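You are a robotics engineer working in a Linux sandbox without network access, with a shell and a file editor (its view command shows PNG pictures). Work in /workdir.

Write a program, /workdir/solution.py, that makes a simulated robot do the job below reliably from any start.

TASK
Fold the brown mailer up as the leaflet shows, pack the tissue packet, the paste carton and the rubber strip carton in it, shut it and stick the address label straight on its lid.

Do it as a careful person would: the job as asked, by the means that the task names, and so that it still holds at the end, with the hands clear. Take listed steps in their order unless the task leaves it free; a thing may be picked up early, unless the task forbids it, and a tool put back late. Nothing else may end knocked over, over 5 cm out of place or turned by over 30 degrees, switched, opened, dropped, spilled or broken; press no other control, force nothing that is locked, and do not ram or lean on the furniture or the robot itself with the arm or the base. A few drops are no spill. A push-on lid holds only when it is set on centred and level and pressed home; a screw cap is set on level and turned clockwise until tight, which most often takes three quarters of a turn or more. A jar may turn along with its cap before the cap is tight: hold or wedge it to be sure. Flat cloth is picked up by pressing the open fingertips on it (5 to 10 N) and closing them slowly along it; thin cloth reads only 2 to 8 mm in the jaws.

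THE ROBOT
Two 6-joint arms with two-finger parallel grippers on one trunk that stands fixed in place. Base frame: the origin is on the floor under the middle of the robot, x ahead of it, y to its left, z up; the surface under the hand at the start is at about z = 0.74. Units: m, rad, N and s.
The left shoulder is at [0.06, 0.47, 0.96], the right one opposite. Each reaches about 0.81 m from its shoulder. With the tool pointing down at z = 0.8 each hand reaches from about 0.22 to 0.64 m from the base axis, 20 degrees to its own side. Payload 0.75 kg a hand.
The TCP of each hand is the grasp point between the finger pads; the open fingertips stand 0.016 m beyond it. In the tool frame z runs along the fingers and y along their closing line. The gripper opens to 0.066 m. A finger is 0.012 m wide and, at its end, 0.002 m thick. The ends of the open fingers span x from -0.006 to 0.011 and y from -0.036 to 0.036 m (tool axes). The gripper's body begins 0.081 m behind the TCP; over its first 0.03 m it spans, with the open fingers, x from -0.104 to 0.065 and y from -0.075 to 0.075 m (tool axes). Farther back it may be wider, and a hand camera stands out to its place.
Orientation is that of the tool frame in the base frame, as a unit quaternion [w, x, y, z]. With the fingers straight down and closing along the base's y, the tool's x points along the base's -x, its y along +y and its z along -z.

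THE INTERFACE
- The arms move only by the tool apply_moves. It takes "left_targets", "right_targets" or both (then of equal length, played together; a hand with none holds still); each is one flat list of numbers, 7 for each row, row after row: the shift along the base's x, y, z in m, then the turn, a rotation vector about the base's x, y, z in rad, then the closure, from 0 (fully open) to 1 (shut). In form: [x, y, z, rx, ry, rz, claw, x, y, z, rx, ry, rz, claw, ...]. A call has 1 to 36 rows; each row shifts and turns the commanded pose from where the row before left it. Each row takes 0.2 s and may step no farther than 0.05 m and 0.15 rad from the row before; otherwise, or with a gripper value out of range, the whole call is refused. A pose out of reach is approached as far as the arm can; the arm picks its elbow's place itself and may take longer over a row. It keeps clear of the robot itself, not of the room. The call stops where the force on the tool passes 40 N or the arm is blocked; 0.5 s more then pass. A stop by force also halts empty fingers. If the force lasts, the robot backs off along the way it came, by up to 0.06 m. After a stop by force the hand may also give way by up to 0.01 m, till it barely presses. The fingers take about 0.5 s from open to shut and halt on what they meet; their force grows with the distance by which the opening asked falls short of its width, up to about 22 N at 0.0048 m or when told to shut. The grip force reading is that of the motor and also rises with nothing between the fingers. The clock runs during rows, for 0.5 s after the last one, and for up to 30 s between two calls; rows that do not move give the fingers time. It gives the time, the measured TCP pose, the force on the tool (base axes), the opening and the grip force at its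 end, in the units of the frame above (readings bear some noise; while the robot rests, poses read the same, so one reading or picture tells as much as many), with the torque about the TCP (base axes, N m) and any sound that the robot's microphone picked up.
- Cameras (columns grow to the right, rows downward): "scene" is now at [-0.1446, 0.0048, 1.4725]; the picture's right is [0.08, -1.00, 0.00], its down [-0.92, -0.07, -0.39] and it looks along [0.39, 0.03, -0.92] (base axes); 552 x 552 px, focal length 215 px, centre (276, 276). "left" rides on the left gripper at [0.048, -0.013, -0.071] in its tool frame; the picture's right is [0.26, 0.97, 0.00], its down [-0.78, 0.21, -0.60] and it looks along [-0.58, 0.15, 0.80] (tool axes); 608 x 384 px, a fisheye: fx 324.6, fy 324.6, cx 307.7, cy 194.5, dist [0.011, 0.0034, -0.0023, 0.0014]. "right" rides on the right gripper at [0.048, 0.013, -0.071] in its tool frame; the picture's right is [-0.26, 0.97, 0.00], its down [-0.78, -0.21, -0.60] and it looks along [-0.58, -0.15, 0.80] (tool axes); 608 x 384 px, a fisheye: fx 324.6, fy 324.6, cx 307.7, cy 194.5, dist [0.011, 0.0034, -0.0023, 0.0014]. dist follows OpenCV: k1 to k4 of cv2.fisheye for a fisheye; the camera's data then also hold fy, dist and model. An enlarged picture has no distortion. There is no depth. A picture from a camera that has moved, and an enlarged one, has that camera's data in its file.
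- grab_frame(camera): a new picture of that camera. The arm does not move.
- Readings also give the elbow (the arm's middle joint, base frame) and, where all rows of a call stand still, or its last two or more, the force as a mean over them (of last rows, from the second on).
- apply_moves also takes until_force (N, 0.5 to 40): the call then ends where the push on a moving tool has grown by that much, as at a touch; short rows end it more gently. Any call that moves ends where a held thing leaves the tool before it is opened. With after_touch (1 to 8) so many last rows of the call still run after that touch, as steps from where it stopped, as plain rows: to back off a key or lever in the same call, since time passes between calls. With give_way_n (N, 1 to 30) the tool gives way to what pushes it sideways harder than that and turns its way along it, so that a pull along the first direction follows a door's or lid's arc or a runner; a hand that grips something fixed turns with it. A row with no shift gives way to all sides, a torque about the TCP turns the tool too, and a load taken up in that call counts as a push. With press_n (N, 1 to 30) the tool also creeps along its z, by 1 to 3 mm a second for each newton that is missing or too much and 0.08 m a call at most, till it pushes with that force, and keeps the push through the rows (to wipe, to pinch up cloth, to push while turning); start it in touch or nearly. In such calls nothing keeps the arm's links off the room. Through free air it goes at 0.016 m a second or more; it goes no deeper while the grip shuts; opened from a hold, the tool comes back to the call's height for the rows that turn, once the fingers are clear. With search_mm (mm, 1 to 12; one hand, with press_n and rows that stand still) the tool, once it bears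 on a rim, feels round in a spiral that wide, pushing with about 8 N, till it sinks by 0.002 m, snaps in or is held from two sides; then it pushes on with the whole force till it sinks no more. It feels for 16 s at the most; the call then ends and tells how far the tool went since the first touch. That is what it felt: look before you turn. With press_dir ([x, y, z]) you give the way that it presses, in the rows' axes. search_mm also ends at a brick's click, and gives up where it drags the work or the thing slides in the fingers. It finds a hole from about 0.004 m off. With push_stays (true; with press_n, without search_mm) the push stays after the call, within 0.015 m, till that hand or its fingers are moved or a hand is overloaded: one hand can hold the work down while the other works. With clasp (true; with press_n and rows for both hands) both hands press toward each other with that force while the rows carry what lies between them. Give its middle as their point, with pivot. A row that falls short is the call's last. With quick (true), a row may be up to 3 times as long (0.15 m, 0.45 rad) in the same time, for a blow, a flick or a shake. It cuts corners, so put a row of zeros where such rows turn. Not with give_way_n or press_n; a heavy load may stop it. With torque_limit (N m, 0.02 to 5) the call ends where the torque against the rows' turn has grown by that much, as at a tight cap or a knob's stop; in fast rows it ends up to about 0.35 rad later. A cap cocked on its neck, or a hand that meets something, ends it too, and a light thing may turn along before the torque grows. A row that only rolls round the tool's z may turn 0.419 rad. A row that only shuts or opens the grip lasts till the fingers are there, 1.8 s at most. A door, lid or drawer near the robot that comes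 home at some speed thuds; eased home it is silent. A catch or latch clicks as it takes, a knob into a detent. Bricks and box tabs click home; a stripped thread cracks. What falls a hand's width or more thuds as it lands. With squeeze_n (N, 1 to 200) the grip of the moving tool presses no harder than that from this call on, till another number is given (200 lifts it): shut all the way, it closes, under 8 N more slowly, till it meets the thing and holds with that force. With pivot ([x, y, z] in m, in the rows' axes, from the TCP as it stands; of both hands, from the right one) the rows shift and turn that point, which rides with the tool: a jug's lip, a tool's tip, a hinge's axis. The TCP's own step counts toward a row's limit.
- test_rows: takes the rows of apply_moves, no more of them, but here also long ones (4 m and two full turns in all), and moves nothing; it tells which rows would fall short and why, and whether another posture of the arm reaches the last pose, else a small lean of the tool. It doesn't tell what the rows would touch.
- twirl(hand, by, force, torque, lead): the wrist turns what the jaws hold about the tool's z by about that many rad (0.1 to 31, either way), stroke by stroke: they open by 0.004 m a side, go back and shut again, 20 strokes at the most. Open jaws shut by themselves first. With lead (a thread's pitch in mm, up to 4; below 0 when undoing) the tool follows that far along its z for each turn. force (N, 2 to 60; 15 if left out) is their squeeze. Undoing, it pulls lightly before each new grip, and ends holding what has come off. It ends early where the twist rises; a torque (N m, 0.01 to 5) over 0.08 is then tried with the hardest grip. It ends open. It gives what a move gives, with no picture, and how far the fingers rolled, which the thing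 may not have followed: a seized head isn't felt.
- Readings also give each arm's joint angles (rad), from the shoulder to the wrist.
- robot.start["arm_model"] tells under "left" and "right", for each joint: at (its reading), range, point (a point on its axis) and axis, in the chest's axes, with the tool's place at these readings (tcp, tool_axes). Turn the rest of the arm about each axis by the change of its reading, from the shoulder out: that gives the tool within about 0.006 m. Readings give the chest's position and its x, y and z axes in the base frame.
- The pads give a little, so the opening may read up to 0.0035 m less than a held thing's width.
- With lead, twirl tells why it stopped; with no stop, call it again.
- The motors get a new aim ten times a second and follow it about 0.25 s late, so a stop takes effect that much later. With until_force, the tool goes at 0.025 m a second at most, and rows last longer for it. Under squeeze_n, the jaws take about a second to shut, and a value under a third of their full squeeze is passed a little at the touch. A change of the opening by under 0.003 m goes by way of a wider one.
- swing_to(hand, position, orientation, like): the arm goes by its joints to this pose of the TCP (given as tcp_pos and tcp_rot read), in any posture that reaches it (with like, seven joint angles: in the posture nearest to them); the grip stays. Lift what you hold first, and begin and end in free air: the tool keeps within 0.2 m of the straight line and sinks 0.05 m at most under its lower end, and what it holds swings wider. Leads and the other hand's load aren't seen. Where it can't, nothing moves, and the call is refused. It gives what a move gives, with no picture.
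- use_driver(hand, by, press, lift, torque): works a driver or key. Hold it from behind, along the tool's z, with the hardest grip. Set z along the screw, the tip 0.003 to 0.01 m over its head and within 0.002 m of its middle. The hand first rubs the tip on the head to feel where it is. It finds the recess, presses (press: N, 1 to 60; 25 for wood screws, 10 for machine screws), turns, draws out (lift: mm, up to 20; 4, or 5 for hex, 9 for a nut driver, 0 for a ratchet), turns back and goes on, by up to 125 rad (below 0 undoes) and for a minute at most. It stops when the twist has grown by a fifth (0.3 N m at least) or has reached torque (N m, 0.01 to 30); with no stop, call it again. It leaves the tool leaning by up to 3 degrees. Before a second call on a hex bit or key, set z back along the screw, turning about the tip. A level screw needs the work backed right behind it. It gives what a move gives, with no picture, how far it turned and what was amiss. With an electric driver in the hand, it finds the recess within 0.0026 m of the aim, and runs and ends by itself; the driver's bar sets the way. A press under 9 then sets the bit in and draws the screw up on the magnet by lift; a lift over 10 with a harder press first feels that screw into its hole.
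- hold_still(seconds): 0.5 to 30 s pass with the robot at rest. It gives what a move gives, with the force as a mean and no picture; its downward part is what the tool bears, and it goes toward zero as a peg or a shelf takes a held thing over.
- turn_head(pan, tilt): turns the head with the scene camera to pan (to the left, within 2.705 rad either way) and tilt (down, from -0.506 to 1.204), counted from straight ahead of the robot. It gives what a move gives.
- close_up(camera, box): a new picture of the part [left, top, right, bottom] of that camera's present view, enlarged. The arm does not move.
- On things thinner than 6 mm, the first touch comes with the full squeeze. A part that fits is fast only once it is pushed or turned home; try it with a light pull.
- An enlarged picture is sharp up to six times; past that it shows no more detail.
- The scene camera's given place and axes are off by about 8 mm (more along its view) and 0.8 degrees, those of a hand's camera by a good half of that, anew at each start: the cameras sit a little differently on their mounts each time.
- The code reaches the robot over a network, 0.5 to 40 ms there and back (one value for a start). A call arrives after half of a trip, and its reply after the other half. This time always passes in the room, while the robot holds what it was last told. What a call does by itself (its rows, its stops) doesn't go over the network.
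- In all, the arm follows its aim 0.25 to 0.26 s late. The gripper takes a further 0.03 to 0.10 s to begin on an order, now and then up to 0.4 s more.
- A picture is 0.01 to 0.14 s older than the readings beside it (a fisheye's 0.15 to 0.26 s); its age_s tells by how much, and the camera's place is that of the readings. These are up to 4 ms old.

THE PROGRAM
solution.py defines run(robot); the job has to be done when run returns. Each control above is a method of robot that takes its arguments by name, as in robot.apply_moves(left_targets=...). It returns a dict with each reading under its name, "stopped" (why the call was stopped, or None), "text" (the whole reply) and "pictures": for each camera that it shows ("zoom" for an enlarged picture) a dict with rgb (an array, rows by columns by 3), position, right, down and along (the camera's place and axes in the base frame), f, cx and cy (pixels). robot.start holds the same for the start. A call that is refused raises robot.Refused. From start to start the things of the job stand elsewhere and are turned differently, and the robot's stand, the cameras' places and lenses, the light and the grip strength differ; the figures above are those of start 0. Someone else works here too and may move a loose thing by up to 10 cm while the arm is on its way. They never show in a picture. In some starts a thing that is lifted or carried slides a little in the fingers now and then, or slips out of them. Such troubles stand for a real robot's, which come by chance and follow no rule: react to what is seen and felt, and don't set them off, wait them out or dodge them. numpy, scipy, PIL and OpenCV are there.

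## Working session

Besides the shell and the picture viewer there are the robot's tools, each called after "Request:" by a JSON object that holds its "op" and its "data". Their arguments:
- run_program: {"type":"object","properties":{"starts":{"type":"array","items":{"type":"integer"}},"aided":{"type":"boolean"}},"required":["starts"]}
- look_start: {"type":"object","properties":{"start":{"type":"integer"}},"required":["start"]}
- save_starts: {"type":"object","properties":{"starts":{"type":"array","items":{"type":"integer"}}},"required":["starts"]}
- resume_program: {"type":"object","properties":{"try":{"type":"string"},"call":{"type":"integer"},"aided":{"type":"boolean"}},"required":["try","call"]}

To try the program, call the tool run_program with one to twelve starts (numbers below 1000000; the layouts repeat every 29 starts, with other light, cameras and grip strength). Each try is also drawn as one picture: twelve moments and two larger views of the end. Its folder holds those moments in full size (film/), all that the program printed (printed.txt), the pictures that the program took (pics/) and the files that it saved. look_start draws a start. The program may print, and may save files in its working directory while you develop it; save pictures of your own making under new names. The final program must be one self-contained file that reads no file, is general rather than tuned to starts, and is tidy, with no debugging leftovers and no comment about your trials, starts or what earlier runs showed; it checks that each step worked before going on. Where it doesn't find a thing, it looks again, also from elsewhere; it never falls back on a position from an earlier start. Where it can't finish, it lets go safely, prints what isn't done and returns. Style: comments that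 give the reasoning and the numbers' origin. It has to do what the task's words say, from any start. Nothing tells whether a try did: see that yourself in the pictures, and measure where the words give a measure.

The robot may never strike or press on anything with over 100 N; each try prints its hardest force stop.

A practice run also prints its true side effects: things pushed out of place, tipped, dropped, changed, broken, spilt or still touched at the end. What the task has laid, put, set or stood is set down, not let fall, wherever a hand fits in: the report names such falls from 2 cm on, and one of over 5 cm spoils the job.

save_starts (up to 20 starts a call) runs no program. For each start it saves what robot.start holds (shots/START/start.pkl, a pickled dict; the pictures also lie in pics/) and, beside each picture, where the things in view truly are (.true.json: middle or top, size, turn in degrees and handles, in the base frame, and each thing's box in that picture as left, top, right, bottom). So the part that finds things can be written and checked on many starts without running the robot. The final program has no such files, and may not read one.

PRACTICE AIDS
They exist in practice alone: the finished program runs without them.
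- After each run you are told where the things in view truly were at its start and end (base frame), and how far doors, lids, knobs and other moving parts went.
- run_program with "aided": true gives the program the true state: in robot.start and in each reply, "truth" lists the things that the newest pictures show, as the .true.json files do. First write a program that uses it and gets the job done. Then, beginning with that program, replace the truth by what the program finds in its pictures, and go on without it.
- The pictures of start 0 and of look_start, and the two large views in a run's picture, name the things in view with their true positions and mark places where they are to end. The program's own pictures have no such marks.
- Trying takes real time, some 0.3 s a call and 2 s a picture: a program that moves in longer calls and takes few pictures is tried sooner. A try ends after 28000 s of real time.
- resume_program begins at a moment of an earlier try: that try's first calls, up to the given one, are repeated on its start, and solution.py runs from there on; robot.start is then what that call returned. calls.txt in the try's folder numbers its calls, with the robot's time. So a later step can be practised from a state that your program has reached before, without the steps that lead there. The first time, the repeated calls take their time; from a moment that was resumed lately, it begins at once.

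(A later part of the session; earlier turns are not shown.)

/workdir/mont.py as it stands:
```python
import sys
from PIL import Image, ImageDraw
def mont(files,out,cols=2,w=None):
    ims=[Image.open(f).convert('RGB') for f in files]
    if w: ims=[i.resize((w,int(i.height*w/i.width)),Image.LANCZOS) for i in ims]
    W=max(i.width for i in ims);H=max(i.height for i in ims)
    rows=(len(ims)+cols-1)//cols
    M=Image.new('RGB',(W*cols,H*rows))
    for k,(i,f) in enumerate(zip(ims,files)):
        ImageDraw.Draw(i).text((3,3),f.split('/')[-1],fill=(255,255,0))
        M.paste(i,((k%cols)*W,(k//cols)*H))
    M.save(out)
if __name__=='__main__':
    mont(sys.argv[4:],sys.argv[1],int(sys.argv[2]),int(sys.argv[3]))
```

```bash
cd /workdir && cat src/h_pack.py src/i_lid.py src/j_label.py src/k_job.py
```

```text
# ---------------------------------------------------------------- packing

# name: its place in the mailer (x, y in mm), whether the jaws span its length, and how far the hand
# leans toward the robot there to fit between front wall and lid. The places leave 6 mm between the
# goods and to where wings and tuck come down.
PLACES = {"tissue packet": ((27, 0), False, 26),
          "paste carton": ((-4, 29), False, 13),
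          "rubber strip carton": ((-16, -44), True, 5)}
CLEAR_Y = 255  # mm left of the blank's middle: the side flap's 214, and room for a finger at its end


class Packer(Builder):

    def room_for_fingers(self, name, axes, gap):
        """How far (mm) the open fingers stay from the other goods when they take this one."""
        at = self.goods[name]
        fingers = at.origin + np.array([axes @ [x * MM, s * (gap / 2 + 0.008), 0] for s in (1, -1) for x in (-9, 9)])
        return min([30] + [apart(other, frame, fingers).min() for other, frame in self.goods.items() if other != name])

    def plan_move(self, name, places):
        """Hand poses to take a thing and set it down at the first of the (frame, tilt, height, lengthwise) that suits."""
        at, size = self.goods[name], GOODS[name]

        def poses(choice):
            (to, tilt, height, lengthwise), half, turned, lean = choice
            grasp = Rz(rad(90 * lengthwise + half)) @ Ry(rad(lean)) @ DOWN
            low, there = 6 + corner_drop(grasp), tilt @ to.axes @ Rz(rad(turned)) @ grasp
            # The camera sees the whole thing from 30 mm to its own side.
            return [(at(0, 0, 65) + at.axes @ grasp[:, 0] * 0.03, at.axes @ grasp), (at(0, 0, low), at.axes @ grasp),
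                    (to(0, 0, 95 if height else 50), there), (to(0, 0, height or low + 0.5), there)]

        free = lambda lengthwise: self.room_for_fingers(name, at.axes @ Rz(rad(90 * lengthwise)), size[1 - lengthwise] * MM + 0.012) > 0
        choice = self.pick(self.left, [(place, half, turned, lean) for place in sorted(places, key=lambda place: not free(place[3]))
                                       for lean in (0, 15, -15, 26, -26) for half in (0, 180) for turned in (0, 180)], poses)
        return poses(choice), size[1 - choice[0][3]] * MM

    def move_thing(self, name, places):
        hand = self.left
        for _ in range(4):
            (view, grip, over, down), width = self.plan_move(name, places)
            self.go(self.travel(hand, *view, OPENING), within=0.003)
            # It may have been moved meanwhile; if only a little, the hand can go on from here.
            was = self.goods[name]
            self.spot(name)
            at = self.goods[name]
            if np.linalg.norm(at.origin - was.origin) < 0.012 and abs(wrap(at.yaw - was.yaw)) < 0.15:
                break
        else:
            raise Failed(f"the {name} doesn't stay in one place")
        tip, axes = at(was.local(grip[0])), at.axes @ was.axes.T @ grip[1]
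        gap = min(OPENING, width + 0.01 + np.clip(self.room_for_fingers(name, axes, width + 0.01), 0, 7) * 2 * MM)
        self.go(Path(hand).to(tip + EZ * 0.02, axes, gap))
        self.go(Path(hand).to(tip, speed=0.05), within=0.0015)
        self.play(Path(hand).to(gap=width - 0.002, steps=5).to(gap=width - 0.008).wait(2).by(EZ * 0.02, speed=0.05), free=True)
        self.carried = name
        self.check_grip(width)
        balls = [[*(TIP + axes.T @ at.axes @ [x * MM, 0, 0]), 0.016] for x in np.linspace(-0.4, 0.4, 5) * GOODS[name][0]]
        self.go(self.travel(hand, *over, carries=balls), within=0.0015)
        self.check_grip(width)
        self.note("over " + name)
        self.go(Path(hand).to(*down, speed=0.05), within=0.002)
        self.play(Path(hand).to(gap=width + 0.004, steps=4).wait(2).by(-down[1][:, 2] * 0.03, speed=0.05).to(over[0]), free=True)
        self.carried = None

    def check_grip(self, width):
        # The pads' give makes the opening read up to 3.5 mm less than the thing's width.
        if not width - 0.0055 < self.left.width < width + 0.004:
            name, self.carried = self.carried, None
            raise Blocked(f"the {name} isn't in the fingers")

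    def in_the_way(self, name):
        return name in self.goods and self.blank.local(footprint(name, self.goods[name]))[:, 1].min() < CLEAR_Y

    def set_aside(self, name):
        """Move a thing that lies where the flaps and hands must go to a free part of the mat."""
        spots = []
        for x in range(-80, 231, 15):
            for y in range(280, 411, 15):
                for yaw in (0, np.pi / 2):
                    to = Frame(*self.blank(x, y, 0)[:2], self.blank.yaw + yaw)
                    edge = footprint(name, to)
                    low, high = self.blank.local(edge).min(0), self.blank.local(edge).max(0)
                    if low[0] > -100 and high[0] < 245 and low[1] > CLEAR_Y + 8 and high[1] < 425 and to.origin[0] > 0.3:
                        room = min([32] + [apart(other, frame, edge).min() for other, frame in self.goods.items() if other != name])
                        spots.append((np.linalg.norm(to.origin - self.goods[name].origin) - room * 0.03, to))
        spots.sort(key=lambda spot: spot[0])
        self.move_thing(name, [(to, np.eye(3), 0, lengthwise) for _, to in spots[:12:3] for lengthwise in (False, True)[:1 + (GOODS[name][0] < 55)]])

    def pack(self, name):
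        B, (place, lengthwise, toward) = self.box, PLACES[name]
        tilt = B.axes @ Rx(rad(-8 * lengthwise)) @ Ry(rad(-toward)) @ B.axes.T
        # Any lower, the fingers' thick parts would meet the walls; the things sink the last 12 mm.
        self.move_thing(name, [(Frame(*B(*place, 0)[:2], B.yaw + np.pi / 2), tilt, 21 + 3 * lengthwise, lengthwise)])


# ---------------------------------------------------------------- the lid

class Closer(Packer):

    def grip_tuck(self, arm):
        """Pinch the tuck by its side edge; gives the hand's pose and push for any angle of the tuck."""
        B, s, rest = self.box, arm.side, self.angles.get("tuck", 0)

        def pose(angle, out, roll):
            R, t = folded("tuck", {**self.angles, "tuck": angle})
            along = R @ [-np.cos(rad(out)), -s * np.sin(rad(out)), 0]
            return B(R @ [229, 60 * s, CARD / 2] + t), B.axes @ aim(along, R @ EZ * roll), 0, -EZ * 3

        how = self.pick(arm, [(out, roll) for out in (70, 80, 60) for roll in (s, -s)],
                        lambda c: [pose(angle, *c) for angle in ((rest, 55, 112) if rest < 45 else (rest,))])
        tip, axes = pose(rest, *how)[:2]
        self.go(self.travel(arm, tip - axes[:, 2] * 0.035, axes, 0.04).to(tip), within=0.002)
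        self.play(Path(arm).to(gap=0.003, steps=5).to(gap=0).wait(2).to(push=-EZ * 3))
        return lambda angle: pose(angle, *how)

    def leave_tuck(self, arm):
        self.play(Path(arm).to(push=0).to(gap=0.025).wait(2).by(-arm.goal_axes[:, 2] * 0.04), free=True)

    def fold_wing(self, s, top):
        """One finger pushes a wing round its crease; the other, behind the lid, lets the jaws set how far."""
        B, hand = self.box, self.arm_on(s)
        wing, rest = hand.name + " wing", self.angles.get(hand.name + " wing", 0)
        inward = B.axes @ folded("lid", self.angles)[0] @ EZ

        def pose(angle, ahead, pitch):
            R, t = folded(wing, {**self.angles, wing: angle})
            axes = B.axes @ side_on(s, ahead, pitch)
            gap = max(0, 36 * np.sin(rad(angle)) + CARD + np.interp(angle, [-10, 20, 125, 150], [0, 7, 7, 0])) * MM
            tip = B(R @ [158, 118 * s, np.interp(angle, [40, 130], [-2.5, 0])] + t) - finger(axes, gap, inward)
            return tip, axes, gap, B.axes @ R @ EZ * np.interp(angle, [rest, rest + 16, 130, 150], [0, 2, 2, 0])

        how = self.pick(hand, [(ahead, pitch) for pitch in (25, 15, 35) for ahead in (0, 5, -5)],
                        lambda c: [pose(angle, *c) for angle in (rest - 22, 60, 100, top)])
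        push = lambda angle: pose(angle, *how)
        tip, axes, gap, _ = push(rest - 22)
        self.go(self.travel(hand, tip - axes[:, 2] * 0.03, axes, gap).to(tip), within=0.002)
        self.sweep(hand, push, rest - 22, top, 5)
        self.dwell(5)
        self.sweep(hand, push, top, 82, 10, loaded=False)
        self.angles[wing] = 94
        self.play(Path(hand).by(-axes[:, 2] * 0.02), free=True)

    def open_wings(self):
        """Sides whose wing would land on the side wall: it has 1.4 mm to spare when square."""
        return [arm.side for arm in self.arms if self.angles.get(arm.name + " wing", 0) < 90.5]

    def fold_flaps(self):
        """One hand folds the tuck, or holds the lid by it, while the other folds its wing."""
        s = (self.open_wings() or [1])[0]
        holder, rest = self.arm_on(-s), self.angles.get("tuck", 0)
        tuck = self.grip_tuck(holder)
        if rest < 45:
            # No farther than the lid's closing will bend it, for its spring is what holds the lid shut.
            self.sweep(holder, tuck, rest, 110, 4)
            self.dwell(4)
            self.sweep(holder, tuck, 110, 55, 5)
            self.angles["tuck"] = 55
        if self.open_wings():
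            # A wing rests 0.64 degrees farther for each degree more that it was bent.
            rest = self.angles.get(self.arm_on(s).name + " wing", 0)
            self.fold_wing(s, 160 + (95 - rest) / 0.64 if rest > 80 else 160)
        self.leave_tuck(holder)

    def shut_lid(self):
        """One fingertip bends the tuck in and draws the lid down by it, while the other rides on the lid and presses it home."""
        B, tucker, presser = self.box, self.left, self.right
        back, rest = self.angles["back"], self.angles["tuck"]
        start = self.angles.get("lid", 0) + back - 90

        def bent(k):
            # From k = 46 on, k is the lid's angle from upright; its stiff crease has stood the back wall up by then.
            # At 111 degrees the tuck's end passes 6 to 11 mm inside the front wall, which it does with the lid at 55.
            lid, wall = np.interp(k, [0, 46, 100], [start - 3, 46, 100]), np.interp(k, [3, 16], [back, 90])
            return {"back": wall, "lid": lid + 90 - wall, "tuck": np.interp(k, [0, 9, 28, 46], [rest - 13, rest + 16, 94, 111])}

        def on_tuck(k, first, last, pitch):
            # The fingertip stops above the front wall, and the tuck slides on past it.
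            R, t = folded("tuck", bent(min(k, 61)))
            axes = B.axes @ side_on(1, np.interp(bent(k)["lid"], [5, 50], [first, last]), pitch)
            return B(R @ [229, 0, -2.5] + t), axes, 0, B.axes @ R @ [0.3, 0, 1] * np.interp(k, [3, 15, 45], [0, 1.8, 2.8])

        def on_lid(k, follow, pitch):
            R, t = folded("lid", bent(k))
            axes = B.axes @ Ry(rad(follow * (90 - bent(k)["lid"]))) @ side_on(-1, 0, pitch)
            return (B(R @ [157, -25, np.interp(k, [20, 36], [-11, -5])] + t), axes, 0,
                    B.axes @ R @ EZ * np.interp(k, [30, 42, 60, 85], [0, 2, 3, 8]))

        tuck = self.pick(tucker, [(first, last, pitch) for pitch in (60, 65, 70) for first in (15, 30) for last in (50, 60, 70)],
                         lambda c: [on_tuck(k, *c) for k in (0, 25, 45, 61)])
        ride = self.pick(presser, [(follow, pitch) for pitch in (30, 35) for follow in (0.8, 1, 0.6)],
                         lambda c: [on_lid(k, *c) for k in (20, 40, 65, 90)])
        tip, axes = on_tuck(0, *tuck)[:2]
        self.go(self.travel(tucker, tip - axes[:, 2] * 0.02, axes, 0).to(tip), within=0.002)
        self.sweep(tucker, lambda k: on_tuck(k, *tuck), 0, 20, 1.5)
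        self.angles.update(bent(20))
        self.go(self.travel(presser, *on_lid(20, *ride)[:2], 0), within=0.002)
        for a, b in ((20, 46), (46, 73)):
            paths = Path(tucker), Path(presser)
            for k in np.arange(a, b) + 1:
                paths[0].to(*on_tuck(k, *tuck), steps=1)
                paths[1].to(*on_lid(k, *ride), steps=1)
            self.play(*paths)
        self.play(Path(tucker).to(push=0).by(B.axes @ [-0.03, 0.02, 0.015], speed=0.05), free=True)
        self.sweep(presser, lambda k: on_lid(k, *ride), 73, 92, 2)
        self.dwell(8)
        self.angles.update(bent(90), tuck=90)
        self.let_go(presser, 0.03)


# ---------------------------------------------------------------- the label

LABEL_PLACE = 1.5, -20  # its middle on the lid, as the leaflet's view from above shows it
PINCH = -16, -30        # on its overhanging corner, clear of the feeder's peeling plate


class Labeller(Closer):

    def label_hand(self, frame, pitch):
        """Jaws one over the other, from the right and turned away from the plate; the label bends only along its length."""
        return frame.axes @ Rx(rad(-pitch)) @ side_on(-1, 16, 0) @ Rz(np.pi / 2)

    def take_label(self):
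        hand = self.right
        for _ in range(4):
            was = self.label
            self.go(self.travel(hand, was(PINCH[0] - 5, PINCH[1] - 40, LABEL_Z + 45), self.label_hand(was, 25), 0.05), within=0.002)
            self.spot_label()
            if np.linalg.norm(self.label.origin - was.origin) < 0.012:
                break
        tip, axes = self.label(*PINCH, LABEL_Z), self.label_hand(self.label, 10)
        self.go(Path(hand).to(tip - axes[:, 2] * 0.03, axes, 0.02))
        self.go(Path(hand).to(tip, speed=0.04))
        self.play(Path(hand).to(gap=0.003, steps=5).to(gap=0).wait(3))
        if hand.width > 0.002:
            raise Blocked("the fingers caught the feeder with the label")
        # Lifted by one end, it peels off with under 1 N.
        self.play(Path(hand).by(self.label.axes @ [0, 0.006, 0.026], speed=0.015).by(self.label.axes @ [-0.015, 0.005, 0.025], speed=0.04), free=True)
        self.carried = "label"

    def dab(self, y, stay=False):
        B, hand = self.box, self.left
        self.go(self.travel(hand, B(LABEL_PLACE[0], y, 72), B.axes @ leaning(1, 30), 0), within=0.002)
        self.play(Path(hand).to(B(LABEL_PLACE[0], y, 60), speed=0.025).to(push=-EZ * 5).wait(4))
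        if not stay:
            self.play(Path(hand).to(push=0).by(EZ * 0.012), free=True)

    def stick_label(self):
        """Lay the label on from its free end, hold it down, and slide the finger out from under its glue."""
        B, hand, (x, y) = self.box, self.right, LABEL_PLACE
        # Held at 22 degrees it hangs at 27, its free end 6 mm short of where it will lie and 30 mm under the fingers.
        tip, axes = B(x + PINCH[0], y + PINCH[1] + 7, 103), self.label_hand(B, 22)
        self.go(self.travel(hand, tip, axes, carries=[[0, 0, z, 0.025] for z in (0.04, 0.07)]))
        hangs = self.label_in_hand(Frame(*B(x, y, 0)[:2], B.yaw))
        spin = Rz(B.yaw - hangs.yaw)
        tip = B(x, y + 2, 0) + spin @ (hand.pose()[0] - hangs.origin)
        self.go(Path(hand).to(tip, spin @ axes, speed=0.05))
        self.play(Path(hand).by(-EZ * 0.014, speed=0.02).by(B.axes @ [0, -0.004, -0.013], speed=0.015).by(B.axes @ [0, -0.002, -0.01], speed=0.015))
        for along in (31, 19, 7):
            self.dab(y + along)
        self.dab(y - 6, stay=True)
        self.play(Path(hand).by(EZ * 0.003, gap=0.008, steps=4).wait(2).by(B.axes @ [0, -0.015, 0.002], speed=0.015)
                  .by(B.axes @ [0, -0.03, 0.02]), free=True)
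        self.carried = None
        self.play(Path(self.left).to(push=0).by(EZ * 0.012), free=True)
        self.park(hand)
        for along in (-19, -31):
            self.dab(y + along)


# ---------------------------------------------------------------- the job

class Job(Labeller):

    def get_clear(self):
        """After a mishap: end any push, let go, and draw both hands straight back."""
        for arm in self.arms:
            arm.let_be()
            if arm.goal[2] < 0.95:
                path = Path(arm).to(gap=min(OPENING, arm.width + 0.012)).wait(2)
                tip = arm.goal - arm.goal_axes[:, 2] * 0.04 + EZ * 0.01
                with suppress(Failed):
                    self.play(path.to(tip if arm.ease(tip, arm.goal_axes) > 0 else arm.goal + EZ * 0.04, speed=0.05))
                arm.let_be()
        self.carried = None

    def achieve(self, what, done, step, survey=None, tries=4):
        """Do a step, look, and do it again for as long as the look shows it undone."""
        for attempt in range(tries + 1):
            if done():
                return
            if attempt == tries:
                raise Failed(what)
            try:
                step()
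            except Failed as mishap:
                print(f"{what}: {mishap}")
                self.get_clear()
            self.look()
            if survey:
                survey()

    def work(self):
        angle = lambda panel: self.angles.get(panel, 0)
        self.calibrate()
        self.find_leaflet()
        self.find_goods()
        for name in GOODS:
            self.achieve(f"moving the {name} out of the way", lambda: not self.in_the_way(name), lambda: self.set_aside(name), self.find_goods)
        self.mark("aside")
        wing = self.roles()[1].name + " wing"
        self.achieve("folding the back wall up", lambda: angle("back") > 70,
                     lambda: self.raise_back() if angle(wing) > 10 or angle("back") > 8 else self.crease_wing(), tries=7)
        self.mark("back")
        self.achieve("folding the front wall up", lambda: angle("front") > 70, self.raise_front)
        self.mark("walls")
        for hand in self.arms:
            self.achieve(f"folding the {hand.name} ears in", lambda: not self.open_ears(hand.side), lambda: self.fold_ears(hand.side))
        self.mark("ears")
        for hand in self.arms:
            self.achieve(f"folding the {hand.name} side wall", lambda: min(angle(f"{hand.name} {part}") for part in ("outer", "top", "inner")) > 75,
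                         lambda: self.fold_side(hand.side))
            self.mark(hand.name)
        self.find_goods()
        for name in GOODS:
            self.achieve(f"packing the {name}", lambda: name not in self.goods, lambda: self.pack(name), self.find_goods)
        self.mark("packed")
        self.achieve("folding the lid's tuck and wings", lambda: angle("tuck") > 45 and not self.open_wings(), self.fold_flaps)
        self.mark("flaps")
        self.achieve("shutting the lid", lambda: angle("back") + angle("lid") > 173, self.shut_lid)
        self.mark("shut")
        self.find_label()
        self.achieve("sticking the label on", lambda: self.label is None, lambda: (self.take_label(), self.stick_label()), self.find_label)
```

```bash
cd /workdir && cat dev/harness.py dev/e8.py build.sh last.sh
```

```text
"""Dev only: call counting, checkpoints for resume_program, truth printing."""
import pickle, glob, os, time
from PIL import Image
np.set_printoptions(precision=1, suppress=True, linewidth=200)
class Counted:
    def __init__(s, robot, n=0):
        s._r=robot; s.n=n; s.start=robot.start; s.Refused=robot.Refused; s.truth={}; s.t=0; s.strict=True; s.note(robot.start)
    def note(s,r):
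        for t in r.get('truth',[]) or []: s.truth[t['name']]=dict(t,n=s.n)
        s.t=r.get('t',s.t)
    def __getattr__(s,k):
        f=getattr(s._r,k)
        def g(**kw):
            r=f(**kw); s.n+=1; s.note(r)
            if r.get('stopped'):
                print('   STOP call',s.n,r['stopped'][:110])
                if s.strict: raise SystemExit
            for l in r.get('text','').split('\n'):
                if 'sound' in l.lower() or 'click' in l.lower(): print('   SOUND',s.n,l[:150])
            if k=='apply_moves' and ('short' in r['text'] or 'reach' in r['text']): print('   TEXT',s.n,[l for l in r['text'].split('\n') if 'short' in l or 'reach' in l][0][:200])
            return r
        return g
def ckpt(c,name):
    c.take(c.robot.hold_still(seconds=0.5))
    rb=c.robot; c.robot=None
    pickle.dump((rb.n,{k:(v if not isinstance(v,(Arm,tuple)) or k=='head' else None) for k,v in c.__dict__.items() if k not in('left','right','arms')},c.left.__dict__,c.right.__dict__),open(f'ck_{name}.pkl','wb')) if False else None
    import io
    class P(pickle.Pickler):
        def reducer_override(s,o):
            if isinstance(o,type) and globals().get(o.__name__) is o and o.__module__==Arm.__module__: return eval,("__import__('builtins')._G[%r]"%o.__name__,)
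            return NotImplemented
    with open(f'ck_{name}.pkl','wb') as f: P(f).dump((rb.n,c))
    c.robot=rb; print(f'CKPT {name} {rb.n}')
def restore(robot,run,name,cls=None):
    import builtins; builtins._G=globals()
    n,c=pickle.load(open(glob.glob(f'/workdir/runs/{run}*/ck_{name}.pkl')[0],'rb'))
    if cls: c.__class__=cls
    if not hasattr(c,'angles'): c.angles={}
    c.robot=Counted(robot,n); c.take(robot.start)
    for a in c.arms:
        if not hasattr(a,'push'): a.push=np.zeros(3); a.loaded_q=a.goal_q.copy()
    return c
SHORT={'front wall':'F','back wall':'B','lid':'Lid','tuck flap':'Tk','left front ear':'lfe','right front ear':'rfe','left back ear':'lbe','right back ear':'rbe','left outer wall':'lo','left wall top':'lt','left inner wall':'li','right outer wall':'ro','right wall top':'rt','right inner wall':'ri','left lid wing':'lw','right lid wing':'rw'}
SEEN={}
def state(c):
    T=c.robot.truth; out=[]
    for k,v in SHORT.items():
        t=T.get('brown mailer '+k)
        if t and t['n']>=c.robot.n-1 and abs(t['now']-SEEN.get(k,0))>1.5: SEEN[k]=t['now']; out.append(f"{v}={t['now']:.0f}")
    m=T.get('brown mailer')
    if m: out.append('box%s yaw%.0f tilt%s'%(c.blank.local(np.array(m['centre'])).round(1),m['yaw']+90,m['tilt']))
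    return ' '.join(out)
def show(c,tag,hands=(),save=True):
    v=c.scene_view(c.box([[-110,160,0],[-110,-160,0],[130,0,150]])); k=len(glob.glob('s_*.png'))
    Image.fromarray(v.rgb).save(f's_{k:02d}_{tag}.png')
    print(tag,'|',state(c),'|',' '.join('%s tip%s err%s w%.1f'%(a.name[0],c.box.local(a.pose()[0]),a.error()/MM,a.width/MM) for a in c.arms if a.goal[2]<0.96))
    for a in hands: Image.fromarray(c.picture(a.name).rgb).save(f's_{k:02d}_{tag}_{a.name[0]}.png')
    return v
def sync_truth(c):
    c.picture('scene'); m=c.robot.truth['brown mailer']; c.box=Frame(*(np.array(m['centre'][:2])+c.truth_off),rad(m['yaw']+90))
def lean(a,out,ahead=0,roll=0):
    return Rx(rad(-out*a.side))@Ry(rad(ahead))@Rz(rad(roll*a.side))@DOWN
def ang(c,k):
    t=c.robot.truth.get('brown mailer '+{v:n for n,v in SHORT.items()}[k])
    return t['now'] if t and t['n']>=c.robot.n-1 else np.nan
def Fest(a): return a.felt()
def zoom(c,a,p,tag,half=32):
    v=View(c.robot.grab_frame(camera=a.name)['pictures'][a.name]) if not hasattr(c,'_hv') else c._hv
    c._hv=v; v.place,v.axes=camera_pose(a,a.q+a.offset); at=np.clip(v.project(np.asarray(p)),half,v.size-half)
    z=c.picture(a.name,[*(at-half),*(at+half)]); Image.fromarray(z.rgb).save(f"s_{len(glob.glob('s_*.png')):02d}_{tag}.png")
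def tsync(c):
    c.picture('scene'); m=c.robot.truth['brown mailer']
    if not hasattr(c,'truth_off'): c.truth_off=np.array([0.003,-0.005])
    c.box=Frame(*(np.array(m['centre'][:2])+c.truth_off),rad(m['yaw']+90)); return c.box

LONG={'front':'F','back':'B','lid':'Lid','tuck':'Tk',**{f'{n} {k}':n[0]+v for n in('left','right') for k,v in(('front ear','fe'),('back ear','be'),('outer','o'),('top','t'),('inner','i'),('wing','w'))}}
TOP=[globals()[k] for k in('Job','Labeller','Closer','Packer','Builder','Folder') if k in globals()][0]
class Dev(TOP):
    leaflet=None; clicks=0
    def look(c,*arms,tag='look'):
        c.park(*arms); c.picture('scene'); m=c.robot.truth['brown mailer']
        if not hasattr(c,'truth_off'): c.truth_off=c.blank.origin[:2]-np.array(getattr(c,'truth0',[0.341,-0.026]))
        c.box=Frame(*(np.array(m['centre'][:2])+c.truth_off),rad(m['yaw']+90))
        if not hasattr(c,'angles'): c.angles={}
        for k,v in LONG.items():
            t=c.robot.truth.get('brown mailer '+{v:n for n,v in SHORT.items()}[v])
            if t: c.angles[k]=t['now']
        if np.isfinite(backang(c)): c.angles['back']=backang(c)
        print(tag,' '.join('%s=%.0f'%(LONG[k],v) for k,v in c.angles.items() if abs(v)>0.6),state(c).split('box')[-1])
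        c.goods={}
        for k in GOODS:
            t=c.robot.truth.get(k)
            if t: c.goods[k]=Frame(*(np.array(t['centre'][:2])+c.truth_off),rad(t['yaw']))
        if m['tilt']>5: raise SystemExit
    def play(c,*p,**k):
        r=Folder.play(c,*p,**k)
        if getattr(c,"talk",0)>bool(k.get("free")) or max(np.linalg.norm(q.arm.error()) for q in p)>0.012: print('    ',' '.join('%s %s F%s'%(q.arm.name[0],c.box.local(q.arm.pose()[0]),q.arm.felt()) for q in p),state(c))
        return r
    def route(c,arm,*k):
        cl=c.room(arm).clearance(*arm_balls(arm.side,k[1]+arm.offset,k[2]))
        if cl<-0.001: print('    END CLEARANCE',arm.name,round(cl,3))
        t0=time.process_time(); w=Folder.route(c,arm,*k)
        if len(w)>2 and getattr(c,'talk',0): print('    route',arm.name,len(w),'%.1fs'%(time.process_time()-t0))
        return w
def begin(robot):
    c=Dev(Counted(robot)); c.calibrate()
    c.truth0=c.robot.truth['brown mailer']['centre'][:2]
    if c.truth0[0]<0.26: c.leaflet=Frame(*c.blank(360,0,0)[:2])
    elif c.truth0[0]<0.29: c.leaflet=Frame(*c.blank(295,0,0)[:2])
    print('blank',c.blank.origin/MM,c.truth0); return c
def backang(c):
    """Back wall's angle from where lid, wings or tuck are (the wall itself is often hidden from the truth list)."""
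    T=c.robot.truth; m=T['brown mailer']; F=Frame(*m['centre'][:2],rad(m['yaw']+90))
    t=T.get('brown mailer back wall')
    if t and t['n']>=c.robot.n-1: return t['now']
    A={k:T['brown mailer '+{v:n for n,v in SHORT.items()}[v]]['now'] for k,v in LONG.items() if 'brown mailer '+{v:n for n,v in SHORT.items()}[v] in T}
    for k,pn,at in(('lid','lid',151.3),('tuck flap','tuck',223.5),('right lid wing','right wing',151),('left lid wing','left wing',151)):
        t=T.get('brown mailer '+k)
        if t and t['n']>=c.robot.n-1:
            p=F.local(np.array(t['centre'])); m=on_panel(pn,{**A,'back':0},[at,0 if 'wing' not in k else 106*(1 if 'left' in k else -1),1.3])
            return np.degrees(np.arctan2(p[2]-1.3,p[0]-47.5)-np.arctan2(m[2]-1.3,m[0]-47.5))
    return np.nan

def goods(c):
    c.picture('scene')
    for k in GOODS:
        t=c.robot.truth[k]; print('  ',k[:6],c.box.local(np.array(t['centre'])+[*c.truth_off,0]),t['yaw'],'tilt',t.get('tilt'),'' if t['n']>=c.robot.n-1 else 'stale')

def vdata(v): return dict(png=cv2.imencode('.png',v.rgb)[1],position=v.place,right=v.axes[:,0],down=v.axes[:,1],along=v.axes[:,2],f=v.f[0],fy=v.f[1],cx=v.centre[0]+.5,cy=v.centre[1]+.5,dist=v.dist)
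def fr(f): return None if f is None else (*f.origin[:2],f.yaw)
def log(c,kind,v,**kw):
    pickle.dump(dict(kind=kind,view=vdata(v),n=c.robot.n,box=fr(c.box),blank=fr(c.blank),angles=dict(c.angles),goods={k:fr(f) for k,f in c.goods.items()},label=fr(c.label),arms=[(a.q+a.offset,a.width) for a in c.arms],truth=c.robot.truth,off=c.truth_off,**kw),open('d_%03d_%s.pkl'%(c.robot.n,kind),'wb'))
def extent(c):
    P=np.concatenate([on_panel(k,c.angles,[[*p,0] for p in v[3]]) for k,v in PANELS.items()])
    return c.box(np.concatenate([P+[25*i,25*j,0] for i in(1,-1) for j in(1,-1)]))
def tframe(c,name,add=0):
    t=c.robot.truth[name]; return Frame(*(np.array(t['centre'][:2])+c.truth_off),rad(t['yaw']+add))
class Aided(Dev):
    """All finding from the truth; pictures are logged for the vision's development."""
    said={}
    def calibrate(c):
        TOP.calibrate(c); c.truth0=c.robot.truth['brown mailer']['centre'][:2]; c.truth_off=c.blank.origin[:2]-np.array(c.truth0); print('blank',c.blank.origin[:2]/MM,'off',c.truth_off/MM)
    def find_leaflet(c):
        log(c,'bg',c.scene_view(np.array([[0.5,0.33,0.75],[0.5,-0.33,0.75],[0.85,0,0.75]])))
        if c.truth0[0]<0.26: c.leaflet=Frame(*c.blank(360,0,0)[:2])
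        elif c.truth0[0]<0.29: c.leaflet=Frame(*c.blank(295,0,0)[:2])
    def look(c,*arms,tag=''):
        c.park(*arms); v=c.scene_view(extent(c)); c.picture('scene'); log(c,'look',v); m=c.robot.truth['brown mailer']
        c.box=tframe(c,'brown mailer',90)
        for k,s in LONG.items():
            t=c.robot.truth.get('brown mailer '+{v:n for n,v in SHORT.items()}[s])
            if t and (t['n']>=c.robot.n-2 or k not in c.angles): c.angles[k]=t['now']
        if np.isfinite(backang(c)): c.angles['back']=backang(c)
        print(' L%d'%c.robot.n,' '.join('%s=%.0f'%(LONG[k],v) for k,v in c.angles.items() if abs(v-c.said.get(k,0))>2.5),'(%.0f %.0f %.0f)'%(*c.box.origin[:2]/MM,np.degrees(c.box.yaw)))
        c.said={k:v if abs(v-c.said.get(k,0))>2.5 else c.said.get(k,0) for k,v in c.angles.items()}
        if m['tilt']>12: print('TILT',m['tilt']); raise SystemExit
    def find_goods(c):
        log(c,'goods',c.scene_view(c.blank([[-110,100,0],[255,100,0],[-110,470,0],[255,470,0]]))); c.picture('scene')
        c.goods={k:tframe(c,k) for k in GOODS if abs(c.box.local(tframe(c,k).origin)[1])>90}
    def spot(c,name):
        log(c,'spot',c.hand_view(c.left),name=name); f=tframe(c,name); c.goods[name]=f
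    def note(c,tag):
        log(c,'over',c.hand_view(c.left),name=c.carried)
    def find_label(c):
        log(c,'label',c.scene_view(c.blank([[-30,-220,75],[170,-220,75],[-30,-420,75],[170,-420,75]]))); c.picture('scene')
        f=tframe(c,'address label',90); c.label=f if abs(c.box.local(f.origin)[1])>90 else None
        if c.label is None: print('label at',c.box.local(f.origin)[:2],np.degrees(f.yaw-c.box.yaw).round(),c.robot.truth['address label']['foot_top_z'])
    def spot_label(c):
        log(c,'spotlabel',c.hand_view(c.right)); c.label=tframe(c,'address label',90)
    def label_in_hand(c,guess):
        log(c,'hangs',c.scene_view(c.box([[70,70,100],[-70,-110,60]]))); f=tframe(c,'address label',90); print('hangs',guess.local(f.origin)[:2],np.degrees(f.yaw-guess.yaw).round()); return f
    def mark(c,name):
        if name=='packed': print('  ',*['%s%s%.0f/%s'%(k[0],c.box.local(tframe(c,k).origin)[:2],np.degrees(tframe(c,k).yaw-c.box.yaw)%180,c.robot.truth[k]['tilt']) for k in GOODS])
        ckpt(c,name)
def run(robot):
    c=Aided(Counted(robot)); c.robot.strict=False
    try: c.work()
    except Failed as e: print('NOT DONE',e)
    finally: open('full.txt','w').write('')
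#!/bin/bash
# ./build.sh [dev script]  -> solution.py
cd /workdir
if [ -n "$1" ]; then cat src/*.py dev/harness.py "$1" > solution.py; else cat src/*.py > solution.py; fi
python3 -m py_compile solution.py
#!/bin/bash
# montage of the last run's s_*.png (optional: glob, cols, width)
cd /workdir; rm -f my/a.png; R=${R:-$(ls -d runs/* | tail -1)}; python3 mont.py my/a.png ${2:-4} ${3:-350} $(eval ls $R/s_${1:-*}.png)
```

```bash
cd /workdir && ./build.sh dev/e8.py && cp -r src /tmp/src_ctx9a
```

```text
(no output)
```

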